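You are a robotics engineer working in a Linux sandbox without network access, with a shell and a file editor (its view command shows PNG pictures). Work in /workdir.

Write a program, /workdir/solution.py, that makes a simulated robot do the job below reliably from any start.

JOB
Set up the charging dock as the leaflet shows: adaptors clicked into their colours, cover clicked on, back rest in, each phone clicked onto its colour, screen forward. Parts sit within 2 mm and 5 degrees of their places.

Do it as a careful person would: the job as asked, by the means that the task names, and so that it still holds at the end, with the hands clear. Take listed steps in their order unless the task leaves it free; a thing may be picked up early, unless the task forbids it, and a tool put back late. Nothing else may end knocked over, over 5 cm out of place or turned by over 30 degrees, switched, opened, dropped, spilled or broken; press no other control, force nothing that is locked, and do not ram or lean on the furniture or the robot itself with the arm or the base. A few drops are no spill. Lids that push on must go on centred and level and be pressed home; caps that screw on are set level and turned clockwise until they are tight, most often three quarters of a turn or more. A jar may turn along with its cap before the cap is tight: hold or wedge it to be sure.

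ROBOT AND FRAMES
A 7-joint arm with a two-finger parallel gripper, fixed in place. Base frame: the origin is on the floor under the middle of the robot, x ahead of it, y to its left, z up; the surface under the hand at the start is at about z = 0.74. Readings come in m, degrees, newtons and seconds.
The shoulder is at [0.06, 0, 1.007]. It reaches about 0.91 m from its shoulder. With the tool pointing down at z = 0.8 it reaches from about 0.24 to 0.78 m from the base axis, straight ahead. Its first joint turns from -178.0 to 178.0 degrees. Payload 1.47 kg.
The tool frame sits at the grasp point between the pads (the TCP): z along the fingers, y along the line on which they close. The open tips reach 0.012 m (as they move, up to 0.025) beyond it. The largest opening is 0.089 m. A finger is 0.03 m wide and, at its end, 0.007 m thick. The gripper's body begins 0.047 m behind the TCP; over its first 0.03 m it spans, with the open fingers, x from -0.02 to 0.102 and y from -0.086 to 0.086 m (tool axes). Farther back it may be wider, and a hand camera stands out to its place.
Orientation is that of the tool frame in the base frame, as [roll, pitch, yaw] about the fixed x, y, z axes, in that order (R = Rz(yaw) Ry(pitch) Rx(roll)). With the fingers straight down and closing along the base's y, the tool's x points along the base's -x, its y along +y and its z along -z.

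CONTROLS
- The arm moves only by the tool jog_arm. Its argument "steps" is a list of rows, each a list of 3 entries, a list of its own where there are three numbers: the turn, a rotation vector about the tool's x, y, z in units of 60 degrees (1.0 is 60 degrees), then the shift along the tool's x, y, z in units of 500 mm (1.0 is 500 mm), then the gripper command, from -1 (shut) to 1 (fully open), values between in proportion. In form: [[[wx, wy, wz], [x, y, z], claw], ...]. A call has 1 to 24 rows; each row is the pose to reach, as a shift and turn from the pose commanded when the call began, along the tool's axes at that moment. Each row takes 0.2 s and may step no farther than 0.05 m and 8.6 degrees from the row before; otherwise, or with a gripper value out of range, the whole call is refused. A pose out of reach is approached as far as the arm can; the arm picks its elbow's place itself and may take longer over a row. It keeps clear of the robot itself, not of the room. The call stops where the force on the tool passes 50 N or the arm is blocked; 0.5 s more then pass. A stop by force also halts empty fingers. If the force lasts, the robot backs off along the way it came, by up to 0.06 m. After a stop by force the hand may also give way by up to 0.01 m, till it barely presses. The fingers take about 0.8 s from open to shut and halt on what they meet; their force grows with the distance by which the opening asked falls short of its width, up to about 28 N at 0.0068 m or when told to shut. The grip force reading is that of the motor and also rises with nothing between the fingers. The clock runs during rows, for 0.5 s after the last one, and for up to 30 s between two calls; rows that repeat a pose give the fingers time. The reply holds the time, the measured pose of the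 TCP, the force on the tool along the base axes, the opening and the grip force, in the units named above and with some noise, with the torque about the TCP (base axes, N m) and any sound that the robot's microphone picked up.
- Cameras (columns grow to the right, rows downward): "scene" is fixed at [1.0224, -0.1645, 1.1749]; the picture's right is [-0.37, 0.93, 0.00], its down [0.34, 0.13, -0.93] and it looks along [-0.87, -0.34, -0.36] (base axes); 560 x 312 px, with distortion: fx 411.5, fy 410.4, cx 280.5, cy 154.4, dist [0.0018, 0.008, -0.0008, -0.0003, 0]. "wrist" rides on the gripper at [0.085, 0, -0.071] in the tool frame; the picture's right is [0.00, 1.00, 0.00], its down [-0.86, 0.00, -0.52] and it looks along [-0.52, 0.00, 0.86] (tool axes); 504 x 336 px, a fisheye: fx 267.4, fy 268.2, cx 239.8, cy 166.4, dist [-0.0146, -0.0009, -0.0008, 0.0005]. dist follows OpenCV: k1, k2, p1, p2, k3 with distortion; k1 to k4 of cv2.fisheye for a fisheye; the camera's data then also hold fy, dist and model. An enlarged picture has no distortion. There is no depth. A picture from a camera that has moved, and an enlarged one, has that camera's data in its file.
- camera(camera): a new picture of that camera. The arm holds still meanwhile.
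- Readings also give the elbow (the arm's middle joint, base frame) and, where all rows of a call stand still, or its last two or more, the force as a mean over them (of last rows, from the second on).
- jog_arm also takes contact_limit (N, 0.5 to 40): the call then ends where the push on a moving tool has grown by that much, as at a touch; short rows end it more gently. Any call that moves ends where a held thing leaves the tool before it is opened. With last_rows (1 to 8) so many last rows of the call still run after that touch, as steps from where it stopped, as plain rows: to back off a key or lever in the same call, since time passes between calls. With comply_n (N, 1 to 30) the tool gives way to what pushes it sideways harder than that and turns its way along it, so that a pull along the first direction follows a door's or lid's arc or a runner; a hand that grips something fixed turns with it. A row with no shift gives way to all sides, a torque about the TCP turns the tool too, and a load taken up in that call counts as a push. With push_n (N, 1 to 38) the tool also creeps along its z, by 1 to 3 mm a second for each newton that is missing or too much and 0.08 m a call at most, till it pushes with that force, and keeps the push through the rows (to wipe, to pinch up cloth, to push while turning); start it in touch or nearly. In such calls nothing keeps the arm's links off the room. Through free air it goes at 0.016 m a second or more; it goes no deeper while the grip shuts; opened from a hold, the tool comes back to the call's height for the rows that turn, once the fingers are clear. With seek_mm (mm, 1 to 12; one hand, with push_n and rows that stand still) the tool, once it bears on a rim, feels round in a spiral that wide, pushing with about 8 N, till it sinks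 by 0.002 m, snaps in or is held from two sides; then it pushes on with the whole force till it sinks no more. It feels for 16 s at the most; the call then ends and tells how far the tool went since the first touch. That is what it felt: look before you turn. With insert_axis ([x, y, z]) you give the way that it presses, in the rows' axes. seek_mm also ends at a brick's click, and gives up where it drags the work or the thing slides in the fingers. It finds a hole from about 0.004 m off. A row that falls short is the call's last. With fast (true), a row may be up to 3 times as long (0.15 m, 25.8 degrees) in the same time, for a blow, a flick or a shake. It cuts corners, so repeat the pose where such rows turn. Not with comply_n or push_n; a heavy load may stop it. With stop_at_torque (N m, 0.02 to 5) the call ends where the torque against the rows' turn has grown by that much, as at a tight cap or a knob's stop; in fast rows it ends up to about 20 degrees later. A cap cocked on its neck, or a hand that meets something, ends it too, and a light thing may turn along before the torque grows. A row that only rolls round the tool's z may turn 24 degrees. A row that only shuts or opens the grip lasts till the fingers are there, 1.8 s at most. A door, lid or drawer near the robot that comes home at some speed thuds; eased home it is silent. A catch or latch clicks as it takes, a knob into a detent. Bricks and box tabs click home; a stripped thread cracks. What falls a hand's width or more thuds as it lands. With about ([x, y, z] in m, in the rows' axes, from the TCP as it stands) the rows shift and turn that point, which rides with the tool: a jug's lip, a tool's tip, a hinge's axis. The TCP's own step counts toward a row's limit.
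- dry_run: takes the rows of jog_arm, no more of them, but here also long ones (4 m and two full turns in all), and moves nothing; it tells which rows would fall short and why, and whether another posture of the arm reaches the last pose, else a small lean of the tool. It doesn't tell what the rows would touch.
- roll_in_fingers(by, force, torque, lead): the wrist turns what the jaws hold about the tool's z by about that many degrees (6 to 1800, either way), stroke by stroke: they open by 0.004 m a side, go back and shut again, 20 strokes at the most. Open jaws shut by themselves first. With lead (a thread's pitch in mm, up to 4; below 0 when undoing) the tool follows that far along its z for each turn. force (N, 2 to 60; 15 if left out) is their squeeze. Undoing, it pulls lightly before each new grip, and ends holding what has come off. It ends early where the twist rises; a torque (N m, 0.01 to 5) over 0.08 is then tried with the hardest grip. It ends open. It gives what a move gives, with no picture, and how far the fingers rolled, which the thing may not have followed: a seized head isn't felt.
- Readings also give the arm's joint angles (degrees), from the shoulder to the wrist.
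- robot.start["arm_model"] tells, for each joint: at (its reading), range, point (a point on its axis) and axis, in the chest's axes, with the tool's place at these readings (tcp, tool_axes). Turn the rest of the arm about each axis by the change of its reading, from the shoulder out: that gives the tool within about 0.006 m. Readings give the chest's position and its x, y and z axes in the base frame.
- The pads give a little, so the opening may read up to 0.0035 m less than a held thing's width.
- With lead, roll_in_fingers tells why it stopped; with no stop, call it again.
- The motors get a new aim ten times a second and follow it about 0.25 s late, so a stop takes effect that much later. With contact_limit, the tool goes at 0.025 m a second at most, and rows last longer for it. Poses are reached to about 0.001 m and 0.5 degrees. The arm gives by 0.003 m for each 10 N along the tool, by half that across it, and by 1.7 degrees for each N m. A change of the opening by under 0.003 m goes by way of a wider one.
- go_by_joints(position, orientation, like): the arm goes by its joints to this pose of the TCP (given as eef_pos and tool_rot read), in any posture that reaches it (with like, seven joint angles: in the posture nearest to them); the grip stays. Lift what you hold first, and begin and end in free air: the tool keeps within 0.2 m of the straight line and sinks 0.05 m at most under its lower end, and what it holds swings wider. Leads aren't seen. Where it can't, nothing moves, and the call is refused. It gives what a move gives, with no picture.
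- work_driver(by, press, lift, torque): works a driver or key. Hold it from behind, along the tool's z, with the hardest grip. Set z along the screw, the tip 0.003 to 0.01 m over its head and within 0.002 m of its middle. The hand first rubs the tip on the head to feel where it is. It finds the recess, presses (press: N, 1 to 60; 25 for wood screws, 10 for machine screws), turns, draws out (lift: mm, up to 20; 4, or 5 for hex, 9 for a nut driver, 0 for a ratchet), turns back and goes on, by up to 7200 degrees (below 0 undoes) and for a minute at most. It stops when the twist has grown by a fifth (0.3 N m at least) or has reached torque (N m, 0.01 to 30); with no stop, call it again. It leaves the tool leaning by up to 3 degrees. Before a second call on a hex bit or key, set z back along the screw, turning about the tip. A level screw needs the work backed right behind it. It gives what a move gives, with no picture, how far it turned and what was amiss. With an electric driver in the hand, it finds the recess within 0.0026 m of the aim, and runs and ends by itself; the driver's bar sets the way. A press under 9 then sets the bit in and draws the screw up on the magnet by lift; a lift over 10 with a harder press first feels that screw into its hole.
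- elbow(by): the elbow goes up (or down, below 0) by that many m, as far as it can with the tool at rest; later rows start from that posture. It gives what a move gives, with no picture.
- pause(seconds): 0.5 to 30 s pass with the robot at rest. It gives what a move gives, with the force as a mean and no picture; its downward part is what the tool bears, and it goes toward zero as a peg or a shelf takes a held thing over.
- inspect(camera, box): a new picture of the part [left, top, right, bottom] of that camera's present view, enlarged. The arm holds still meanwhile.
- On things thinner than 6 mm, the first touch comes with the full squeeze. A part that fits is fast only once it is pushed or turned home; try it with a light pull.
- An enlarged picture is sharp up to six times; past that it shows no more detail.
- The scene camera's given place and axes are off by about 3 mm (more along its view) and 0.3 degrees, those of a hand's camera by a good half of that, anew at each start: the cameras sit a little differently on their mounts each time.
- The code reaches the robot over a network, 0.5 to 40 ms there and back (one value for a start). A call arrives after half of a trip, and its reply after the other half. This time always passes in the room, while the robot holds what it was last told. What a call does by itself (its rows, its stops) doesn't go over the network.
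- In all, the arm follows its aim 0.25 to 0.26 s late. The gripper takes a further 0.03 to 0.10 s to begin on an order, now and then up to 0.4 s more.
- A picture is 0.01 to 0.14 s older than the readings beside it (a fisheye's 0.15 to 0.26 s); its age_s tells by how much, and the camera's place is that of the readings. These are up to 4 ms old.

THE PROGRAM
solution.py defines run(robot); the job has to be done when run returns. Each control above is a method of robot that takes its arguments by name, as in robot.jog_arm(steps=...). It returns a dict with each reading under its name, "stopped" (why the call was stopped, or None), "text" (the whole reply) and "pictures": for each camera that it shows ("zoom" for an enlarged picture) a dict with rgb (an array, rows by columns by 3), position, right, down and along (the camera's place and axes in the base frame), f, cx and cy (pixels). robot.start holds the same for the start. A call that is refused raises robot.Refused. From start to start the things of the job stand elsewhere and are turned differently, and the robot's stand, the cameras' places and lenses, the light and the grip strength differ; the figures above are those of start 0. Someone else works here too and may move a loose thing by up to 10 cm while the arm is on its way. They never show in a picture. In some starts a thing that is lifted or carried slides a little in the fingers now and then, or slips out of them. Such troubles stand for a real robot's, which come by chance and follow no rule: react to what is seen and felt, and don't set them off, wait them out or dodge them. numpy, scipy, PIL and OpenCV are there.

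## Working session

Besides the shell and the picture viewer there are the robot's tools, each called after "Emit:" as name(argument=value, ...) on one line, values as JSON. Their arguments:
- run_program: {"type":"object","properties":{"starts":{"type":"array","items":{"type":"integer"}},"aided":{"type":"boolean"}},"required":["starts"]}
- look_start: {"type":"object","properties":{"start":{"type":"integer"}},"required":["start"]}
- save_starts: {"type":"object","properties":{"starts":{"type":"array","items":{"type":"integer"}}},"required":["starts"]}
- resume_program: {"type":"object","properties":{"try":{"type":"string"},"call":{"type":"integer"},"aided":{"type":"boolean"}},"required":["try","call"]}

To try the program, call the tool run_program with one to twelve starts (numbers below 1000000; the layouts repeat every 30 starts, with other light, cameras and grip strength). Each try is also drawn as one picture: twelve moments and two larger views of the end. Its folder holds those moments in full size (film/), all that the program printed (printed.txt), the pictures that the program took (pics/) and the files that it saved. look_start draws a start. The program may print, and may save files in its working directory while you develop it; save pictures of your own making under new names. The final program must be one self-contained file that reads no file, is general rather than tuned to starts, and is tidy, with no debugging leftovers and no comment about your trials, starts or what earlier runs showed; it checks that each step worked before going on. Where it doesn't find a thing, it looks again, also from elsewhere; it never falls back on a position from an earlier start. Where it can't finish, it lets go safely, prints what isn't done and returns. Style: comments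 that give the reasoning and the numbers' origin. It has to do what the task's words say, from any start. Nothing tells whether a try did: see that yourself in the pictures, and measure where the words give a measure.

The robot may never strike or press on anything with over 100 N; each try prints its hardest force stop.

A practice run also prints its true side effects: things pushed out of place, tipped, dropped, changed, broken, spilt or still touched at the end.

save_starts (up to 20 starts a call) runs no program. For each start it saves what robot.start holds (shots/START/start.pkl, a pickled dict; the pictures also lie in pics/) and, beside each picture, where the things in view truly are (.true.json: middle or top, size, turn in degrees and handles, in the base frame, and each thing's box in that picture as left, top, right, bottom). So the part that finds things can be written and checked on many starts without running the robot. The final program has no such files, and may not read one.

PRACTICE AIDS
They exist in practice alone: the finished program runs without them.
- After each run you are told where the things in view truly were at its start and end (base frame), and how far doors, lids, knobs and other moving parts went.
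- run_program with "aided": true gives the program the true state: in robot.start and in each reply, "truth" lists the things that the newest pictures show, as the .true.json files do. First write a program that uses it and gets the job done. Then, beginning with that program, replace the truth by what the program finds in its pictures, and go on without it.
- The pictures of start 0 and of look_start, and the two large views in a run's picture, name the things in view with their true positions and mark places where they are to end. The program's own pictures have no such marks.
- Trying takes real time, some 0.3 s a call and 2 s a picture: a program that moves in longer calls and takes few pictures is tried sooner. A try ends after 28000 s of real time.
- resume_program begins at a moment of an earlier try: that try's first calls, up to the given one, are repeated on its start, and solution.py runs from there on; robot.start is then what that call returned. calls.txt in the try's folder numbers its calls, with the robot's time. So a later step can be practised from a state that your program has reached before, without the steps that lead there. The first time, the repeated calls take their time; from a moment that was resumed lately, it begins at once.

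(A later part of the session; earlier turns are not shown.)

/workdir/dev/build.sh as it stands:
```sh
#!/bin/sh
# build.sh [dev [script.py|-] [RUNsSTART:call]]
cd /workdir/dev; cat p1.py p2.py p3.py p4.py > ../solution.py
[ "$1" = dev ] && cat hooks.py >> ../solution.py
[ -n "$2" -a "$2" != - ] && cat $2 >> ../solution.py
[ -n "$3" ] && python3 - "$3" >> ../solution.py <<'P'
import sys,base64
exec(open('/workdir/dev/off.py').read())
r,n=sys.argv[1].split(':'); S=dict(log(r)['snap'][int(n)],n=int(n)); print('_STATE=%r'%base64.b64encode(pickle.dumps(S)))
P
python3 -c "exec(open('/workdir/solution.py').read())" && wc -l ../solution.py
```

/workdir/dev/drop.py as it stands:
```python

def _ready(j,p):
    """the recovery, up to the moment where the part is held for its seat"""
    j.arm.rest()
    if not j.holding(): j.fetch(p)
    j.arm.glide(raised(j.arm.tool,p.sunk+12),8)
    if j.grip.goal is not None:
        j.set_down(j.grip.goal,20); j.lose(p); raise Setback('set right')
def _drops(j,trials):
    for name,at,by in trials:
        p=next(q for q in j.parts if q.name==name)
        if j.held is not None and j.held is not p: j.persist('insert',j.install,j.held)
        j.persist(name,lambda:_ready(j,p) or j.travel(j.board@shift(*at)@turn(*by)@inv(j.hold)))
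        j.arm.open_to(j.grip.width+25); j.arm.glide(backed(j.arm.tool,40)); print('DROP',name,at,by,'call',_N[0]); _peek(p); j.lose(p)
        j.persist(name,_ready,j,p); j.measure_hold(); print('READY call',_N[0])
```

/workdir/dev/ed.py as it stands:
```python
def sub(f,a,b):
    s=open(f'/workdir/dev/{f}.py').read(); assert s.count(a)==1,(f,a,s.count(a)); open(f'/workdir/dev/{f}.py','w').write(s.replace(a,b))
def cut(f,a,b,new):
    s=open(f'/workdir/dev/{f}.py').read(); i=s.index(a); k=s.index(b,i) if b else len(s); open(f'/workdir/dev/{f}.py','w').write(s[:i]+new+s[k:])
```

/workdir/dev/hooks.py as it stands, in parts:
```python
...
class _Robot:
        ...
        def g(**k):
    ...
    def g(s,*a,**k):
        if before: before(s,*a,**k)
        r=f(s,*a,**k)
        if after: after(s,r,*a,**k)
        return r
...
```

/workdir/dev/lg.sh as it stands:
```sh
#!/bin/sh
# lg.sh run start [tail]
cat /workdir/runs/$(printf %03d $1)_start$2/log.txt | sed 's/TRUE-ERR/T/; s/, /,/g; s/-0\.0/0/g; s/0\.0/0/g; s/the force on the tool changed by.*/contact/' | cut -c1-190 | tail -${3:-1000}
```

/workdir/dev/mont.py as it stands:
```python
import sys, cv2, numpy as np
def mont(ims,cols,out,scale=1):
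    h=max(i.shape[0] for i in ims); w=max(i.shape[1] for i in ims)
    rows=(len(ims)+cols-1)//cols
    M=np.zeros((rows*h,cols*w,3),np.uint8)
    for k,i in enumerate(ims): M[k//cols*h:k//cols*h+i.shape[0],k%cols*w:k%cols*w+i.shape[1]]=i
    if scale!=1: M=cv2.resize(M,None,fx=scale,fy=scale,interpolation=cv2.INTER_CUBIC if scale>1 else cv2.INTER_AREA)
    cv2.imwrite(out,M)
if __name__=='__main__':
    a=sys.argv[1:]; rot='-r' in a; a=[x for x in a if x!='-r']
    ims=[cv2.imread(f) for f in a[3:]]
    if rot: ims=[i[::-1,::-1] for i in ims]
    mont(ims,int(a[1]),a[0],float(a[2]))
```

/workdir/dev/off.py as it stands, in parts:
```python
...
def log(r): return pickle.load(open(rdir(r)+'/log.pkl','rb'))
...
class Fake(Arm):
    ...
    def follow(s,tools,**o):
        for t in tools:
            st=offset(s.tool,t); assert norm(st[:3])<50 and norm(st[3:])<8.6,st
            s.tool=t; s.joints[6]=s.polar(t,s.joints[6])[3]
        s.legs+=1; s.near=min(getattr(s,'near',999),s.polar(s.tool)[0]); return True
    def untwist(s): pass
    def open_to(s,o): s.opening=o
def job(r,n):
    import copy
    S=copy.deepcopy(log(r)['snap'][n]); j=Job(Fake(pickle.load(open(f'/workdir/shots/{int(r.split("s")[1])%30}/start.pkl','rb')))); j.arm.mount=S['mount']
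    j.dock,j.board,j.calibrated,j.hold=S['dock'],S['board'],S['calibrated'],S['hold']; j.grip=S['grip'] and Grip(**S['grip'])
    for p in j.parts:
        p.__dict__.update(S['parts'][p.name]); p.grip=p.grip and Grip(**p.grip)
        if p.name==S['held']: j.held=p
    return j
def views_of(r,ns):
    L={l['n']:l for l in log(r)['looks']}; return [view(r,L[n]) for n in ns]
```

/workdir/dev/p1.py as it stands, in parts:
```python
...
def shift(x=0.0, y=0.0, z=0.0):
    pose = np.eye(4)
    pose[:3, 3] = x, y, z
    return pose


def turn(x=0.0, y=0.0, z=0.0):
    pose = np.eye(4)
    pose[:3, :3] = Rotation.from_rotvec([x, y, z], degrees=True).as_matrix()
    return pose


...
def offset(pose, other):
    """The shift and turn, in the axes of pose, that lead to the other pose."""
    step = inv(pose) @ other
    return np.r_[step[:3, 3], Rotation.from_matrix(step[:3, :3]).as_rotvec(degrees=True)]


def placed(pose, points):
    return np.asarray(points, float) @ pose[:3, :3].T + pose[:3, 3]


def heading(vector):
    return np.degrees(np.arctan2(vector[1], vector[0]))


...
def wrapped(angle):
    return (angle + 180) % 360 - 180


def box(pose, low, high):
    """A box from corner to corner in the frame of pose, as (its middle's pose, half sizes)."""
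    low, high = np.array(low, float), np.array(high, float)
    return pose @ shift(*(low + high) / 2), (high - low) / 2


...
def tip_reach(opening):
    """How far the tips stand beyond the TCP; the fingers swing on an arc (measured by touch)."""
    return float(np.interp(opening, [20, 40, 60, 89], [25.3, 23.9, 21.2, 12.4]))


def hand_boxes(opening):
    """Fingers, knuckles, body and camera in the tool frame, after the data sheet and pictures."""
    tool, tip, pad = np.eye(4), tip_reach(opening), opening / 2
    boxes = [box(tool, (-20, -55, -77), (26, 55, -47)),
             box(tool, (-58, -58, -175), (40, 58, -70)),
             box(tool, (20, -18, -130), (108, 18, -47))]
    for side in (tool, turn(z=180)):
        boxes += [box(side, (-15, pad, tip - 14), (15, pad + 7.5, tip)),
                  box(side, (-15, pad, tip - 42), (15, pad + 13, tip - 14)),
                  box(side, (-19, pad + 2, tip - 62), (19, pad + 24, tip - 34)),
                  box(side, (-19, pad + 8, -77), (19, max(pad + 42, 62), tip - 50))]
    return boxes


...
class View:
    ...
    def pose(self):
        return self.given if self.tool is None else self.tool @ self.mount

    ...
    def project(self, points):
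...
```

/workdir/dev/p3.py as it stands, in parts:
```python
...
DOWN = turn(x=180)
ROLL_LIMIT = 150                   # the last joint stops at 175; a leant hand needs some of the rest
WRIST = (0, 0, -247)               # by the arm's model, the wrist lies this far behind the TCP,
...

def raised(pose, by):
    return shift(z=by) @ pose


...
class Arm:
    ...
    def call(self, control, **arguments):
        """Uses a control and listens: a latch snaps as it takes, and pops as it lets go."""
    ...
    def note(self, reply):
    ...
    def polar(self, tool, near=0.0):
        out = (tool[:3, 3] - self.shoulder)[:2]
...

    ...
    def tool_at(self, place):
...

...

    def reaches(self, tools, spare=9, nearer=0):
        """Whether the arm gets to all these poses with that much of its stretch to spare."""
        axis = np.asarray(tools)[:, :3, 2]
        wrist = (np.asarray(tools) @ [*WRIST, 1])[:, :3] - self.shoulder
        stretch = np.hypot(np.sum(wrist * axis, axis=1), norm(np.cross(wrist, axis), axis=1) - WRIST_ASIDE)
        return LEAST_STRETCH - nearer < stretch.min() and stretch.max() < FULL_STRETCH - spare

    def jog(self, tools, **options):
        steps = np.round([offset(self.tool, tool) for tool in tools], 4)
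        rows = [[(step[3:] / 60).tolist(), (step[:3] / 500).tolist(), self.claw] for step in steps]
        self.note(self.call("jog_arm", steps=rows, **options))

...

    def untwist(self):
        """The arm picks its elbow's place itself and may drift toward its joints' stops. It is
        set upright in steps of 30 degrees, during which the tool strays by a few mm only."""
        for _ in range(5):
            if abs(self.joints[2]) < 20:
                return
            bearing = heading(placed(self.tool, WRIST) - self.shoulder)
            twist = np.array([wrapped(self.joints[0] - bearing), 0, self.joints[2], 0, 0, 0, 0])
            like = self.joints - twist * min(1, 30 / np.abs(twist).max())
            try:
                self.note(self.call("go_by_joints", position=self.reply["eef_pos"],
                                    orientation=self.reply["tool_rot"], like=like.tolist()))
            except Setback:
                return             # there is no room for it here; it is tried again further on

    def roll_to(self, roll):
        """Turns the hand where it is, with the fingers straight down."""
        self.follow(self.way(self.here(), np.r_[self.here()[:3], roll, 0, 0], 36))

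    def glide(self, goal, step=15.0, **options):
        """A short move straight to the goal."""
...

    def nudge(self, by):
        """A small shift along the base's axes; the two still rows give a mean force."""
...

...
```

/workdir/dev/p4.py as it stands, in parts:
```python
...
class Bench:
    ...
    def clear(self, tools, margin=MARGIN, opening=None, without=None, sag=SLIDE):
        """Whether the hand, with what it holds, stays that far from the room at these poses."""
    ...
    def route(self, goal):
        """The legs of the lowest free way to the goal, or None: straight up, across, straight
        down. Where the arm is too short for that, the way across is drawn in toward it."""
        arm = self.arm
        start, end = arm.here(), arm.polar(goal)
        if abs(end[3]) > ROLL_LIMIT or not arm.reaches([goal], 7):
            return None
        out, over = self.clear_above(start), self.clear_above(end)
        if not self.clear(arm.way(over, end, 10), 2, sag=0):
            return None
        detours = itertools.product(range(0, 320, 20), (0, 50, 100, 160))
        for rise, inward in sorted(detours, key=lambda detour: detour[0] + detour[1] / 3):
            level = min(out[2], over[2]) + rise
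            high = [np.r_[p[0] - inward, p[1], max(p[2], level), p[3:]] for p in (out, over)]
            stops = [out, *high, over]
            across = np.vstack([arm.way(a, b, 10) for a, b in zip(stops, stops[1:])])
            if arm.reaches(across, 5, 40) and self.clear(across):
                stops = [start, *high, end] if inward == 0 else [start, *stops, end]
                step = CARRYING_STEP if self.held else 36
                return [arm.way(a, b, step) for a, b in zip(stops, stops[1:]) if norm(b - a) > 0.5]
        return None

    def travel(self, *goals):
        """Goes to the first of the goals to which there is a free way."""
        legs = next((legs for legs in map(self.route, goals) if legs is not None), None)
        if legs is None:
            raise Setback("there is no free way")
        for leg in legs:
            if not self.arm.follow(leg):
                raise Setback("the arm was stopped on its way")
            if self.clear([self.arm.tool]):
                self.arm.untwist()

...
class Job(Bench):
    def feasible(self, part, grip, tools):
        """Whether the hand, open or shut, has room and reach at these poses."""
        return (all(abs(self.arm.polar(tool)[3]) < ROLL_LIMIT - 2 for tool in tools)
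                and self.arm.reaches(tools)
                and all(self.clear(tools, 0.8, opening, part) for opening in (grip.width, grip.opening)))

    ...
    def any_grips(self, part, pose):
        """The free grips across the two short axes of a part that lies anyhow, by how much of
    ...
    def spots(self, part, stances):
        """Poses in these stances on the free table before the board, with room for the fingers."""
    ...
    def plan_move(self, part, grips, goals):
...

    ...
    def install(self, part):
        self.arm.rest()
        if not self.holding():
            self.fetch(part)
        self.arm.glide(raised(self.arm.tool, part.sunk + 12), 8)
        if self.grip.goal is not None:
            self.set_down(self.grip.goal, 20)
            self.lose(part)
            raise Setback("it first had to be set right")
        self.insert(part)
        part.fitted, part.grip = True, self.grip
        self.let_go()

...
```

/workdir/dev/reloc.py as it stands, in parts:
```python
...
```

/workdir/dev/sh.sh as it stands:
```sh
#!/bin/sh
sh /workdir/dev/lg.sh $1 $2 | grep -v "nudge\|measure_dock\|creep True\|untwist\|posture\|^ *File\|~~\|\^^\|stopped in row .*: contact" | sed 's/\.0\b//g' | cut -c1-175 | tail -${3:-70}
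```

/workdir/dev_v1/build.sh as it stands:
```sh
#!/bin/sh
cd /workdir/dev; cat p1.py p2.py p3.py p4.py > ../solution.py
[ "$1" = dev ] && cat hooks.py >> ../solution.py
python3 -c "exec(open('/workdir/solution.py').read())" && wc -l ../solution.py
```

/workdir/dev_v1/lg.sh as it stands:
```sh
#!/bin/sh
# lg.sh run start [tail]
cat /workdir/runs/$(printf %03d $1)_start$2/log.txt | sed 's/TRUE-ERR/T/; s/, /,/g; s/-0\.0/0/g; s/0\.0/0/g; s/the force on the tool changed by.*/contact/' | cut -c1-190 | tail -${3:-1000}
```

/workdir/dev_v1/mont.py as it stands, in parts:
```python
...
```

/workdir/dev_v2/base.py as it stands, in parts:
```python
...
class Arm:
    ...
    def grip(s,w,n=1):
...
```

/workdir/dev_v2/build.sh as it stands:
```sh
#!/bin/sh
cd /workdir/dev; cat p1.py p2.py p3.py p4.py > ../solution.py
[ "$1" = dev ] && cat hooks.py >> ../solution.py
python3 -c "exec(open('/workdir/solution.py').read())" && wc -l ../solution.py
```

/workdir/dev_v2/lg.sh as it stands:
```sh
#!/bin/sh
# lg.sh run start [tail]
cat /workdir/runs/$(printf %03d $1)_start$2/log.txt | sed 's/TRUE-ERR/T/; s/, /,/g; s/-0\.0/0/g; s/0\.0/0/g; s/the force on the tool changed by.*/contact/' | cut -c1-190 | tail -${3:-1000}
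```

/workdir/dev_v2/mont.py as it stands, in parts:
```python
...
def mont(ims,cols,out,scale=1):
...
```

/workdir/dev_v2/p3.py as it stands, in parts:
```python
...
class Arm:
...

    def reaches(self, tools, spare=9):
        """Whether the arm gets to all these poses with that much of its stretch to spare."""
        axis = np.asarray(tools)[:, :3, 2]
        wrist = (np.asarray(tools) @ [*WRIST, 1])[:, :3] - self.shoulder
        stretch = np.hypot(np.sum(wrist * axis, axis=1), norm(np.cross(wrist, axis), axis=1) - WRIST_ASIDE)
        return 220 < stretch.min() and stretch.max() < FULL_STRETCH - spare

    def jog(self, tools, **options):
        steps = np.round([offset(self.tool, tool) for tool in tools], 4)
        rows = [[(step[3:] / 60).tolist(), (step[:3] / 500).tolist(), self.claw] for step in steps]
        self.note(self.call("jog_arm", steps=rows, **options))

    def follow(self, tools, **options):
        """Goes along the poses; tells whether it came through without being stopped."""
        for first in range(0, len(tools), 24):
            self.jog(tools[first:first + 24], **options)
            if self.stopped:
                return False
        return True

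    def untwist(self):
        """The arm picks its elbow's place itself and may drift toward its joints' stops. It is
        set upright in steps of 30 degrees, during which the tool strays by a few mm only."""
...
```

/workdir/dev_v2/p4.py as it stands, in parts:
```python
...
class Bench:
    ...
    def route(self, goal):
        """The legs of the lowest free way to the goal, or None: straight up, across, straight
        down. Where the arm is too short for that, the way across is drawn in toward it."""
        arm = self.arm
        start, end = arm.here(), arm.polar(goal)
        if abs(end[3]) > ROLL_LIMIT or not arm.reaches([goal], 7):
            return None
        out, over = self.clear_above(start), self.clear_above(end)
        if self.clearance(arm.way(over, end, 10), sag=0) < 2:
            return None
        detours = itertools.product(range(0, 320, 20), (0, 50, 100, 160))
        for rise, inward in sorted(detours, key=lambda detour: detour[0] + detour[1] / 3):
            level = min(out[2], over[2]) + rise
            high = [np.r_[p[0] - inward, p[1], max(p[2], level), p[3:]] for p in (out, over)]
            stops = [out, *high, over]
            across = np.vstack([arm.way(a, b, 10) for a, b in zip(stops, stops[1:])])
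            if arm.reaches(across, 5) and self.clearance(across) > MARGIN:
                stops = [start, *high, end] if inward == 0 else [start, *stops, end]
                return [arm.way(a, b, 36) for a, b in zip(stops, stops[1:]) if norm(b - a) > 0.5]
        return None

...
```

```bash
cd /workdir
python3 - <<'E'
exec(open('/workdir/dev/off.py').read())
r='32s3'; L=log(r)['looks']; print([l['n'] for l in L][:20])
j=job(r,86); ims=[]
for v in views_of(r,[69,74,79,85,70,80]):
    im=v.rgb[...,::-1].astype(np.uint8).copy()
    if v.fisheye:
        u=v.project(placed(j.board,[(-190,0,-15)]))[0]; im=cv2.getRectSubPix(im,(168,168),tuple(map(float,u))); im=cv2.resize(im,None,fx=3,fy=3,interpolation=cv2.INTER_CUBIC)
    ims.append(im)
mont(ims,3,'/workdir/dev/a.png',0.8)
E
```

```text
[69, 70, 74, 75, 79, 80, 85, 86, 101, 102, 106, 107, 111, 112, 117, 118, 134, 135, 139, 140]
```

View /workdir/dev/a.png

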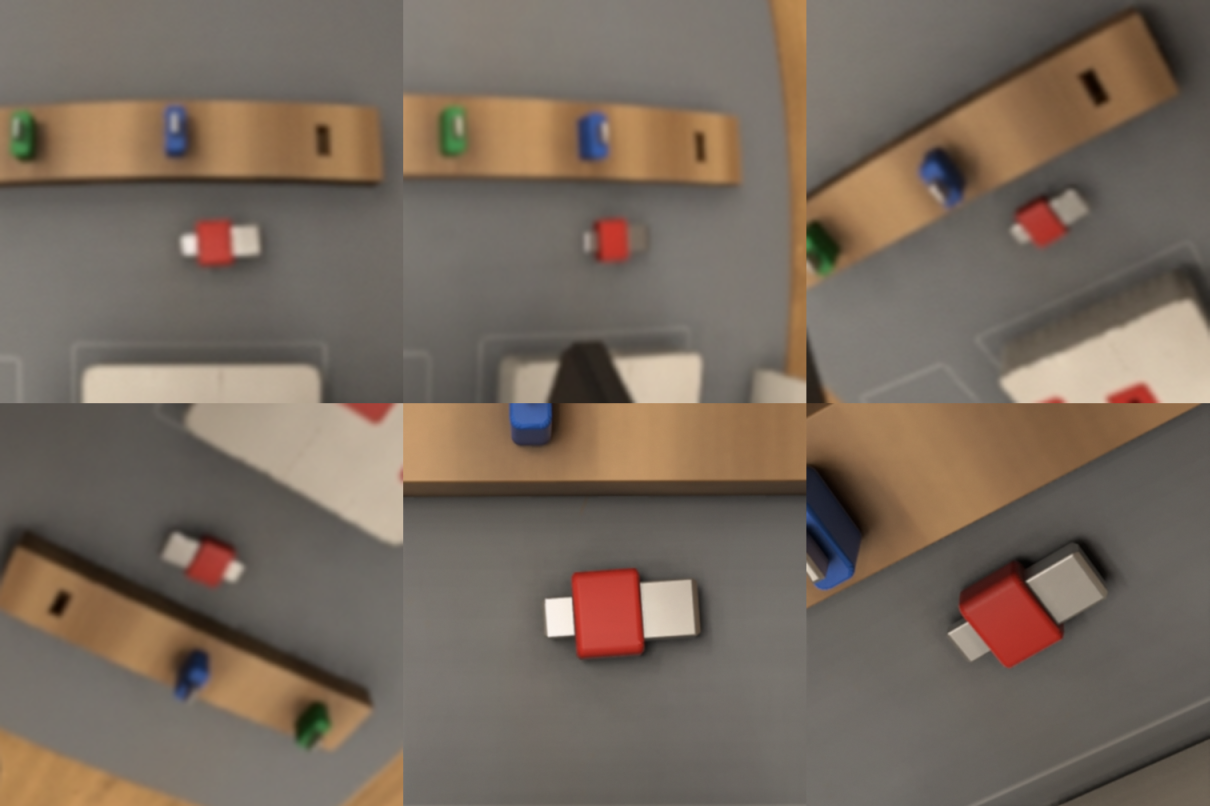

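```bash
cd /workdir; cat > dev/script.py <<'E'

def _SCRIPT(j):
    a=j.arm; B=j.board; R=B[:3,:3].T
    def show(tag): a.nudge((0,0,0)); print(tag,'tips',placed(inv(B)@a.tool,(0,0,tip_reach(a.opening))).round(1).tolist(),'w',round(a.opening,1),'F',(R@a.force).round(1).tolist(),'T',(R@a.reply['wrist_torque']).round(2).tolist())
    show('start'); a.glide(raised(a.tool,-7),1,contact_limit=5); show('down'); a.glide(raised(a.tool,60))
    for s in (8.5,10,12,14,17,21):
        t=B@shift(-125-s-12.5,-20,3)@turn(z=90)@DOWN@shift(z=-tip_reach(25)); a.glide(t); a.glide(t)
        a.glide(raised(t,-25),1.5,contact_limit=2.5); show(f's {s} {a.stopped}'); a.glide(raised(t,3))
E
sh dev/build.sh dev script.py 32s3:91; sed -n 88,95p runs/032_start3/calls.txt
```

```text
1541 ../solution.py
88 96.4 s jog_arm
89 97.1 s jog_arm
90 98.3 s jog_arm
91 99.0 s jog_arm
92 99.7 s jog_arm
93 100.8 s jog_arm
94 101.9 s pause
95 102.8 s jog_arm
```

Emit:
resume_program(try="032_start3", call=91, aided=true)

```text
start 3: the program ran to its end; ended at 147 s after 35 calls; force stops 0; side effects: none; picture: runs/033_start3/film.png
truly, at the start (base frame, m): white back rest middle [0.696, 0.15, 0.784], turned -90.0 degrees; red adaptor middle [0.648, 0.365, 0.766], turned -90.0 degrees; green adaptor middle [0.528, 0.365, 0.766], turned -90.0 degrees; blue adaptor middle [0.588, 0.365, 0.766], turned -90.0 degrees; dark dock cover middle [0.415, 0.087, 0.753], turned 149.0 degrees; red cased phone middle [0.666, -0.119, 0.812], turned -90.0 degrees; green cased phone middle [0.51, -0.045, 0.812], turned -90.0 degrees; blue cased phone middle [0.588, -0.082, 0.812], turned -90.0 degrees
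truly, at the end (base frame, m): white back rest middle [0.696, 0.15, 0.784], turned -90.0 degrees; red adaptor middle [0.652, 0.302, 0.752], turned -96.0 degrees; green adaptor middle [0.528, 0.365, 0.766], turned -90.0 degrees; blue adaptor middle [0.588, 0.365, 0.766], turned -90.0 degrees; dark dock cover middle [0.415, 0.087, 0.753], turned 149.0 degrees; red cased phone middle [0.666, -0.119, 0.812], turned -90.0 degrees; green cased phone middle [0.51, -0.045, 0.812], turned -90.0 degrees; blue cased phone middle [0.588, -0.082, 0.812], turned -90.0 degrees; white charging dock middle [0.598, 0.15, 0.76], turned -90.0 degrees; grey work board middle [0.588, 0.15, 0.755], turned -90.0 degrees; dock leaflet middle [0.851, 0.085, 0.873], turned -90.0 degrees
start tips [-172.7, 5.3, -14.4] w 24.9 F [0.1, 0.3, 0.1] T [0.01, -0.01, 0.02]
down tips [-173.1, 5.3, -17.6] w 24.9 F [-0.0, -0.1, 0.4] T [0.01, 0.01, 0.01]
s 8.5 True tips [-146.0, -20.5, -7.6] w 24.9 F [-0.1, 0.1, 0.2] T [-0.0, 0.02, 0.01]
s 10 True tips [-146.9, -19.7, -7.5] w 24.9 F [-0.2, 0.1, 0.3] T [-0.01, -0.01, -0.01]
s 12 True tips [-150.5, -19.3, -7.5] w 24.9 F [0.2, -0.1, 0.3] T [0.0, -0.02, 0.01]
s 14 False tips [-151.5, -20.7, -21.9] w 24.9 F [-0.3, 0.1, -0.2] T [-0.01, -0.01, 0.04]
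s 17 False tips [-155.0, -20.3, -22.1] w 24.9 F [0.1, 0.0, 0.3] T [-0.02, -0.02, 0.03]
s 21 False tips [-158.6, -20.0, -21.6] w 24.9 F [0.1, -0.0, -0.1] T [-0.01, 0.01, -0.01]
calls 126 real 84
```

```bash
cd /workdir
python3 - <<'E'
exec(open('/workdir/dev/ed.py').read())
sub('p1','''        boxes += [box(side, (-15, pad, tip - 14), (15, pad + 7.5, tip)),
                  box(side, (-15, pad, tip - 42), (15, pad + 13, tip - 14)),''','''        boxes += [box(side, (-15, pad, tip - 7), (15, pad + 7.5, tip)),
                  box(side, (-15, pad, tip - 42), (15, pad + 14, tip - 7)),''')
sub('p1','after the data sheet and pictures."""','after the data sheet, pictures and\n    touch."""')
cut('p3','ROLL_LIMIT = 150','\n\ndef raised(','''
# From the arm's model: the links from the shoulder to the elbow and on to the wrist, the angle by
# which the forearm's axis dips under the second link, and the wrist's place from the TCP.
UPPER_LINK, LOWER_LINK, FOREARM_DIP = 297.7, 351.2, 12.75
WRIST_BEHIND, WRIST_ASIDE = 247.0, 76.0
''')
cut('p3','    def reaches(','    def jog(','''    def reaches(self, tools, spare=9):
        """Whether the arm gets to all these poses with its elbow upright. spare is the stretch
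        to be left over, in mm; the room left at the other limits grows with it."""
        tools = np.asarray(tools)
        axis = tools[:, :3, 2]
        forearm = behind = tools[:, :3, 3] - WRIST_BEHIND * axis - self.shoulder
        # The wrist lies aside of the tool's axis toward the forearm, which depends on it in turn.
        for _ in range(5):
            aside = np.cross(axis, np.cross(forearm, axis))
            wrist = behind - WRIST_ASIDE * aside / norm(aside, axis=1, keepdims=True)
            stretch, out = norm(wrist, axis=1), norm(wrist[:, :2], axis=1, keepdims=True)
            fold = (LOWER_LINK ** 2 + stretch ** 2 - UPPER_LINK ** 2) / (2 * LOWER_LINK * stretch)
            slope = np.arcsin(wrist[:, 2] / stretch) - np.arccos(np.clip(fold, -1, 1)) - np.radians(FOREARM_DIP)
            forearm = np.column_stack([np.cos(slope)[:, None] * wrist[:, :2] / out, np.sin(slope)])
        under = np.column_stack([np.sin(slope)[:, None] * wrist[:, :2] / out, -np.cos(slope)])
        roll = heading([np.sum(aside * tools[:, :3, k], axis=1) for k in (0, 1)])
        return bool(stretch.max() < UPPER_LINK + LOWER_LINK - spare
                    and stretch.min() > 180 + 10 * spare                   # clear of the robot's column
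                    and np.abs(roll).max() < 175 - 2.5 * spare             # the last joint's stop
                    and np.sum(axis * under, axis=1).min() > spare / 40)   # the wrist stays bent down

''')
cut('p3','    def untwist(','    def roll_to(','''    def untwist(self):
        """The arm picks its elbow's place itself and may drift toward its joints' stops. It is
        set upright in steps of 30 degrees, during which the tool strays by a few mm only."""
        before = np.inf
        while 20 < abs(self.joints[2]) < before - 5:
            before = abs(self.joints[2])
            bearing = heading(placed(self.tool, (0, 0, -WRIST_BEHIND)) - self.shoulder)
            twist = np.array([wrapped(self.joints[0] - bearing), 0, self.joints[2], 0, 0, 0, 0])
            like = self.joints - twist * min(1, 30 / np.abs(twist).max())
            try:
                self.note(self.call("go_by_joints", position=self.reply["eef_pos"],
                                    orientation=self.reply["tool_rot"], like=like.tolist()))
            except Setback:
                return             # there is no room for it here; it is tried again further on

''')
sub('p4','if abs(end[3]) > ROLL_LIMIT or not arm.reaches([goal], 7):','if not arm.reaches([goal], 7):')
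sub('p4','arm.reaches(across, 5, 40)','arm.reaches(across, 5)')
sub('p4','''        return (all(abs(self.arm.polar(tool)[3]) < ROLL_LIMIT - 2 for tool in tools)
                and self.arm.reaches(tools)
                and all(self.clear(tools, 0.8, opening, part) for opening in (grip.width, grip.opening)))''','''        return self.arm.reaches(tools) and all(
            self.clear(tools, 0.8, opening, part) for opening in (grip.width, grip.opening))''')
E
python3 - <<'E'
exec(open('/workdir/dev/off.py').read())
import inspect
src=open('/workdir/dev/p3.py').read(); a=src.index('    def reaches('); b=src.index('        return bool(stretch',a)
import textwrap; exec(textwrap.dedent(src[a:b])+'    return stretch,-roll,np.degrees(np.arccos(np.sum(axis*forearm,axis=1))),np.sum(axis*under,axis=1)\n')
j=job('32s3',86); A=j.arm
for p,J in (([391,-66,905,-66,0,31],[-82.9,-13.2,2.8,145.9,43.1,49.7,-109.4]),([417,33,905,-57,0,31],[20.9,-10.9,0.7,144.7,44.9,43,-100.9]),([415,35,802,-144,0,60],None),([415,35,767,-144,0,60],None),([415,35,850,-144,0,60],None)):
    print(np.ravel(reaches(A,[A.tool_at(np.array(p,float))])),J)
E
OMP_NUM_THREADS=1 python3 dev/plan.py
```

```text
[ 314.18 -107.98   49.49    0.57] [-82.9, -13.2, 2.8, 145.9, 43.1, 49.7, -109.4]
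[ 318.8  -100.25   42.89    0.49] [20.9, -10.9, 0.7, 144.7, 44.9, 43, -100.9]
[ 559.29 -162.47  104.43    0.91] None
[ 561.85 -163.51  101.47    0.92] None
[ 559.21 -160.82  109.02    0.88] None
0 3s legs 134 r 349 rad:30 | bad:10 | wba:0f
1 3s legs 134 r 368 rad:20
2 2s legs 134 r 340 
3 3s legs 133 r 316 
4 3s legs 134 r 357 rad:20
5 3s legs 134 r 341 
6 4s legs 136 r 367 rad:20 | wba:0f
7 2s legs 131 r 365 rad:10
8 3s legs 139 r 329 
9 2s legs 132 r 360 rad:20
10 4s legs 133 r 369 rad:20
11 2s legs 136 r 322 rad:30 | bad:10 | wba:0f
12 4s legs 133 r 379 rad:25 | bad:10 | wba:0f
13 4s legs 133 r 356 rad:20
14 2s legs 136 r 333 rad:10
15 3s legs 132 r 370 rad:20 | dco:0f
16 3s legs 133 r 352 rad:10
17 4s legs 133 r 339 rad:25 | bad:10 | wba:0f
18 3s legs 129 r 344 rad:10 | dco:10
19 4s legs 133 r 402 rad:25 | bad:10 | wba:0f
20 3s legs 133 r 357 rad:20
21 3s legs 134 r 359 rad:20
22 4s legs 133 r 377 rad:10
23 2s legs 133 r 339 
24 5s legs 136 r 369 rad:20
25 2s legs 132 r 364 rad:10 | dco:25
26 2s legs 132 r 360 rad:30 | bad:10 | wba:0f
27 2s legs 133 r 340 dco:0f
28 4s legs 138 r 306 rad:20
29 2s legs 134 r 358 rad:20
```

```bash
cd /workdir; python3 - <<'E'
exec(open('/workdir/dev/ed.py').read())
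sub('p4','''        for leg in legs:
            if not self.arm.follow(leg):''','''        for piece in (piece for leg in legs for piece in np.array_split(leg, len(leg) // 16 + 1)):
            if not self.arm.follow(piece):''')
E
cat dev/drop.py > dev/script.py; cat >> dev/script.py <<'E'
def _SCRIPT(j):
    _drops(j,[('red adaptor',(-70,-25,36),(25,0,0)),
              ('red phone',(0,-230,60),(15,0,10)),('red phone',(0,-230,60),(-15,0,-20))])
E
sh dev/build.sh dev script.py
```

```text
1564 ../solution.py
```

Emit:
run_program(starts=[5], aided=true)

```text
start 5: the program ran to its end; ended at 92 s after 83 calls; force stops 0; side effects: dock red tip is still touched; picture: runs/034_start5/film.png
truly, at the start (base frame, m): white back rest middle [0.696, 0.05, 0.784], turned -90.0 degrees; red adaptor middle [0.648, 0.265, 0.766], turned -90.0 degrees; green adaptor middle [0.528, 0.265, 0.766], turned -90.0 degrees; blue adaptor middle [0.588, 0.265, 0.766], turned -90.0 degrees; dark dock cover middle [0.588, 0.348, 0.755], turned -167.0 degrees; red cased phone middle [0.666, -0.219, 0.812], turned -90.0 degrees; green cased phone middle [0.51, -0.145, 0.812], turned -90.0 degrees; blue cased phone middle [0.588, -0.182, 0.812], turned -90.0 degrees; white charging dock middle [0.598, 0.05, 0.76], turned -90.0 degrees; grey work board middle [0.588, 0.05, 0.755], turned -90.0 degrees
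truly, at the end (base frame, m): white back rest middle [0.696, 0.05, 0.784], turned -90.0 degrees; red adaptor middle [0.647, 0.266, 0.887], turned -90.0 degrees; green adaptor middle [0.528, 0.265, 0.766], turned -90.0 degrees; blue adaptor middle [0.588, 0.265, 0.766], turned -90.0 degrees; dark dock cover middle [0.588, 0.348, 0.755], turned -167.0 degrees; red cased phone middle [0.666, -0.219, 0.812], turned -90.0 degrees; green cased phone middle [0.51, -0.145, 0.812], turned -90.0 degrees; blue cased phone middle [0.588, -0.182, 0.812], turned -90.0 degrees; white charging dock middle [0.598, 0.05, 0.76], turned -90.0 degrees; dock leaflet middle [0.853, 0.096, 0.873], turned -93.0 degrees; grey work board middle [0.588, 0.05, 0.755], turned -90.0 degrees
red adaptor, attempt 2: there is no free way
red adaptor, attempt 3: there is no free way
red adaptor, attempt 4: there is no free way
red adaptor, attempt 5: there is no free way
red adaptor, attempt 6: there is no free way
red adaptor, attempt 7: there is no free way
red adaptor, attempt 8: there is no free way
red adaptor, attempt 9: there is no free way
red adaptor, attempt 10: there is no free way
Traceback (most recent call last):
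<run_path>.Setback: red adaptor: no success in 10 attempts
calls 83 real 117
```

```bash
cd /workdir; sh dev/sh.sh 34 5 | tail -n +10
```

```text
  [36] measure blue phone share 0.74 d [0.9,-0.4,0,0.4,0,1.1] T [0,0.4,-1,0.4,0,0.6] tilt 0
  [37] measure red phone share 0.98 d [0.7,-1.1,0,0,0,-0.6] T [-0.2,0,-0.9,0,0,0.1] tilt 0
  [47] measure dark cover share 1.00 d [0.2,1,2.3,-0.5,-0.1,0] T [-0.3,-0.5,-0.6,-0.5,-0.1,0.2] tilt 0
[51] screens [(-0.29,1),(-0.38,0),(04,0)]
[51] PICK red adaptor [-215,50,-3,0.1,0,-0.1] tips [0,0,-5] w 8 24 polar [645,24,788,-66,0,0]
  [56] measure red adaptor share 0.82 d [0.3,0.1,-0.1,0,0,0] T [0.1,-0.1,-1,0.1,0,-0.1] tilt 0
red adaptor,attempt 1: there is no free way
red adaptor,attempt 2: there is no free way
red adaptor,attempt 3: there is no free way
red adaptor,attempt 4: there is no free way
red adaptor,attempt 5: there is no free way
red adaptor,attempt 6: there is no free way
red adaptor,attempt 7: there is no free way
red adaptor,attempt 8: there is no free way
red adaptor,attempt 9: there is no free way
red adaptor,attempt 10: there is no free way
Traceback (most recent call last):
<run_path>.Setback: red adaptor: no success in 10 attempts
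calls 83 real 117
```

```bash
cd /workdir; python3 - <<'E'
exec(open('/workdir/dev/ed.py').read())
sub('p4','''        self.arm.glide(raised(self.arm.tool, part.sunk + 12), 8)
''','')
sub('drop','''    j.arm.glide(raised(j.arm.tool,p.sunk+12),8)
''','')
sub('drop','j.travel(j.board@shift(*at)@turn(*by)@inv(j.hold))','j.travel(*(j.board@shift(*at)@shift(z=h)@turn(z=y)@turn(*by)@inv(j.hold) for h in (0,10,20) for y in (0,180,90,-90)))')
E
cat dev/drop.py > dev/script.py; cat >> dev/script.py <<'E'
def _SCRIPT(j):
    _drops(j,[('red adaptor',(-70,-25,36),(-25,0,0)),
              ('red phone',(0,-230,60),(15,0,10)),('red phone',(0,-230,60),(-15,0,-20))])
E
sh dev/build.sh dev script.py 34s5:63; grep -n "PICK\|creep" runs/034_start5/log.txt | cut -c1-60
```

```text
1563 ../solution.py
17:[51] PICK red adaptor [-215.0, 50.0, -3.0, 0.1, 0.0, -0.1
19:    [63] creep True [0.1, -0.2, 0.5] [0.2, -0.0, 0.2]
```

Emit:
resume_program(try="034_start5", call=63, aided=true)

```text
start 5: the program ran to its end; ended at 553 s after 244 calls; force stops 0; side effects: none; picture: runs/035_start5/film.png
truly, at the start (base frame, m): white back rest middle [0.696, 0.05, 0.784], turned -90.0 degrees; red adaptor middle [0.648, 0.265, 0.766], turned -90.0 degrees; green adaptor middle [0.528, 0.265, 0.766], turned -90.0 degrees; blue adaptor middle [0.588, 0.265, 0.766], turned -90.0 degrees; dark dock cover middle [0.588, 0.348, 0.755], turned -167.0 degrees; red cased phone middle [0.666, -0.219, 0.812], turned -90.0 degrees; green cased phone middle [0.51, -0.145, 0.812], turned -90.0 degrees; blue cased phone middle [0.588, -0.182, 0.812], turned -90.0 degrees; white charging dock middle [0.598, 0.05, 0.76], turned -90.0 degrees; grey work board middle [0.588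, 0.05, 0.755], turned -90.0 degrees
truly, at the end (base frame, m): white back rest middle [0.696, 0.05, 0.784], turned -90.0 degrees; red adaptor middle [0.531, 0.122, 0.752], turned -94.0 degrees; green adaptor middle [0.528, 0.265, 0.766], turned -90.0 degrees; blue adaptor middle [0.588, 0.265, 0.766], turned -90.0 degrees; dark dock cover middle [0.588, 0.348, 0.755], turned -167.0 degrees; red cased phone middle [0.666, -0.219, 0.812], turned -90.0 degrees; green cased phone middle [0.51, -0.145, 0.812], turned -90.0 degrees; blue cased phone middle [0.588, -0.182, 0.812], turned -90.0 degrees; white charging dock middle [0.598, 0.05, 0.76], turned -90.0 degrees; grey work board middle [0.588, 0.05, 0.755], turned -90.0 degrees; dock leaflet middle [0.853, 0.096, 0.873], turned -93.0 degrees
red adaptor, attempt 2: there was no free grip
red adaptor, attempt 3: there was no free grip
red adaptor, attempt 4: there was no free grip
red adaptor, attempt 5: there was no free grip
red adaptor, attempt 6: there was no free grip
red adaptor, attempt 7: there was no free grip
red adaptor, attempt 8: there was no free grip
red adaptor, attempt 9: there was no free grip
red adaptor, attempt 10: there was no free grip
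Traceback (most recent call last):
<run_path>.Setback: red adaptor: no success in 10 attempts
calls 307 real 743
```

```bash
cd /workdir; sh dev/sh.sh 35 5
```

```text
[65] PICK red adaptor [-214.7,50.1,-3.1,0.1,0,-0.1] tips [0,0,-5] w 8 24 polar [645,24,788,-66,0,0]
  [70] measure red adaptor share 0.82 d [0.2,0.3,0,0,0,0.1] T [0.3,0.2,-1.1,0.1,0,0] tilt 0
DROP red adaptor (-70,-25,36) (-25,0,0) call 85
   now at [-71.8,-66.9,-19.1,0,0,-4] 90
[108] LOCATED red adaptor views [92,97,102,108] [-71.3,-64.4,-19.3,4.8,125,125] shares [0.81,0.81,0.81,0.81] T [0.3,-0.5,-0.2] tilt 90 vs 90 1s
red adaptor,attempt 1: there was no free grip
[130] LOCATED red adaptor views [114,119,124,130] [-71.3,-64.4,-19.8,5,124.9,124.9] shares [0.87,0.87,0.86,0.86] T [0.2,-0.5,-0.7] tilt 90 vs 90 1s
red adaptor,attempt 2: there was no free grip
[152] LOCATED red adaptor views [136,141,146,152] [-71.2,-64.5,-19.7,4.6,125.1,125.1] shares [0.88,0.88,0.88,0.88] T [0.3,-0.6,-0.7] tilt 90 vs 90 1s
red adaptor,attempt 3: there was no free grip
[174] LOCATED red adaptor views [158,163,168,174] [-71.2,-64.4,-19.6,-90,3.5,-3.5] shares [0.87,0.87,0.87,0.87] T [0.3,-0.5,-0.6] tilt 90 vs 90 1s
red adaptor,attempt 4: there was no free grip
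[196] LOCATED red adaptor views [180,185,190,196] [-71.2,-64.5,-19.6,-90,3.5,-3.5] shares [0.84,0.84,0.84,0.84] T [0.3,-0.6,-0.5] tilt 90 vs 90 1s
red adaptor,attempt 5: there was no free grip
[218] LOCATED red adaptor views [202,207,212,218] [-71.2,-64.3,-19.5,-89.9,3.5,-3.5] shares [0.82,0.82,0.82,0.82] T [0.3,-0.5,-0.5] tilt 90 vs 90 1s
red adaptor,attempt 6: there was no free grip
[240] LOCATED red adaptor views [224,229,234,240] [-71.4,-64.4,-19.5,4.8,125,125] shares [0.82,0.82,0.82,0.82] T [0.2,-0.6,-0.4] tilt 90 vs 90 1s
red adaptor,attempt 7: there was no free grip
[262] LOCATED red adaptor views [246,251,256,262] [-71.2,-64.3,-19.7,-90,3.4,-3.4] shares [0.87,0.87,0.87,0.87] T [0.4,-0.4,-0.7] tilt 90 vs 90 1s
red adaptor,attempt 8: there was no free grip
[284] LOCATED red adaptor views [268,273,278,284] [-71.3,-64.3,-19.4,5,125,125] shares [0.82,0.82,0.82,0.82] T [0.2,-0.4,-0.4] tilt 90 vs 90 1s
red adaptor,attempt 9: there was no free grip
[307] LOCATED red adaptor views [290,296,301,307] [-71.2,-64.4,-20,4.8,125,125] shares [0.86,0.86,0.86,0.86] T [0.3,-0.6,-1] tilt 90 vs 90 1s
red adaptor,attempt 10: there was no free grip
Traceback (most recent call last):
<run_path>.Setback: red adaptor: no success in 10 attempts
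calls 307 real 743
```

```bash
cd /workdir; python3 - <<'E'
exec(open('/workdir/dev/off.py').read())
from collections import Counter
j=job('35s5',108); p=j.parts[0]; p.pose=log('35s5')['loc'][0]['pose']; A=j.arm
def leans(gs,pose): return dict(Counter((int(round(A.polar(pose@g.tool)[3],-1)),int(round(A.polar(pose@g.tool)[5]/15)*15)) for g in gs))
gs=j.any_grips(p,p.pose); print(leans(gs,p.pose))
Q=[turn(z=y) for y in (0,180,90,-90)]; up=j.spots(p,Q); print(len(up))
for goal in j.spots(p,[y@turn(x=-90) for y in Q])[:12]:
    g2=j.any_grips(p,goal); print(offset(j.board,goal).round(0),j.plan_move(p,gs,[goal]) is not None,leans(g2,goal),j.plan_move(p,g2,up) is not None)
E
```

```text
{(20, 0): 32, (20, -15): 18}
24
[  -0. -190.  -28.  -90.    0.    0.] False {(10, 0): 40, (10, -15): 8, (10, -30): 8} False
[  -0. -190.  -28.   -0. -127.  127.] False {(10, 0): 40, (10, -15): 8, (10, -30): 8} False
[  -0. -190.  -28.  -69.  -69.   69.] False {(-80, 0): 60, (100, 0): 60, (-80, 15): 8, (-80, -15): 8, (100, 15): 8, (100, -15): 8, (-80, 30): 8, (-80, -30): 8, (100, 30): 8, (100, -30): 8} False
[  -0. -190.  -28.  -69.   69.  -69.] False {(100, 0): 60, (-80, 0): 60, (100, 15): 8, (100, -15): 8, (-80, 15): 8, (-80, -15): 8, (100, 30): 8, (100, -30): 8, (-80, 30): 8, (-80, -30): 8} False
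[-110. -190.  -28.  -90.    0.    0.] False {(20, 0): 36, (30, 0): 24, (30, -15): 4, (20, -30): 8, (20, -15): 4} False
[-110. -190.  -28.   -0. -127.  127.] False {(20, 0): 36, (30, 0): 24, (30, -15): 4, (20, -30): 8, (20, -15): 4} False
[-110. -190.  -28.  -69.  -69.   69.] False {(-70, 0): 32, (110, 0): 32, (-60, 0): 28, (120, 0): 28, (-60, 15): 6, (-70, -15): 6, (110, 15): 6, (120, -15): 6, (-70, 30): 8, (-70, -30): 4, (110, 30): 4, (110, -30): 8, (-60, -30): 4, (120, 30): 4, (-70, 15): 2, (-60, -15): 2, (110, -15): 2, (120, 15): 2} False
[-110. -190.  -28.  -69.   69.  -69.] False {(110, 0): 32, (-70, 0): 32, (120, 0): 28, (-60, 0): 28, (110, 15): 6, (120, -15): 6, (-60, 15): 6, (-70, -15): 6, (110, 30): 4, (110, -30): 8, (-70, 30): 8, (-70, -30): 4, (120, 30): 4, (-60, -30): 4, (120, 15): 2, (110, -15): 2, (-60, -15): 2, (-70, 15): 2} False
[ 110. -190.  -28.  -90.    0.    0.] False {(-10, 0): 44, (-10, -15): 8} False
[ 110. -190.  -28.   -0. -127.  127.] False {(-10, 0): 44, (-10, -15): 8} False
[ 110. -190.  -28.  -69.  -69.   69.] False {(-100, 0): 60, (80, 0): 60, (-100, 15): 8, (-100, -15): 8, (80, 15): 8, (80, -15): 8, (-100, 30): 8, (-100, -30): 8, (80, 30): 8, (80, -30): 8} False
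[ 110. -190.  -28.  -69.   69.  -69.] False {(80, 0): 60, (-100, 0): 60, (80, 15): 8, (80, -15): 8, (-100, 15): 8, (-100, -15): 8, (80, 30): 8, (80, -30): 8, (-100, 30): 8, (-100, -30): 8} False
```

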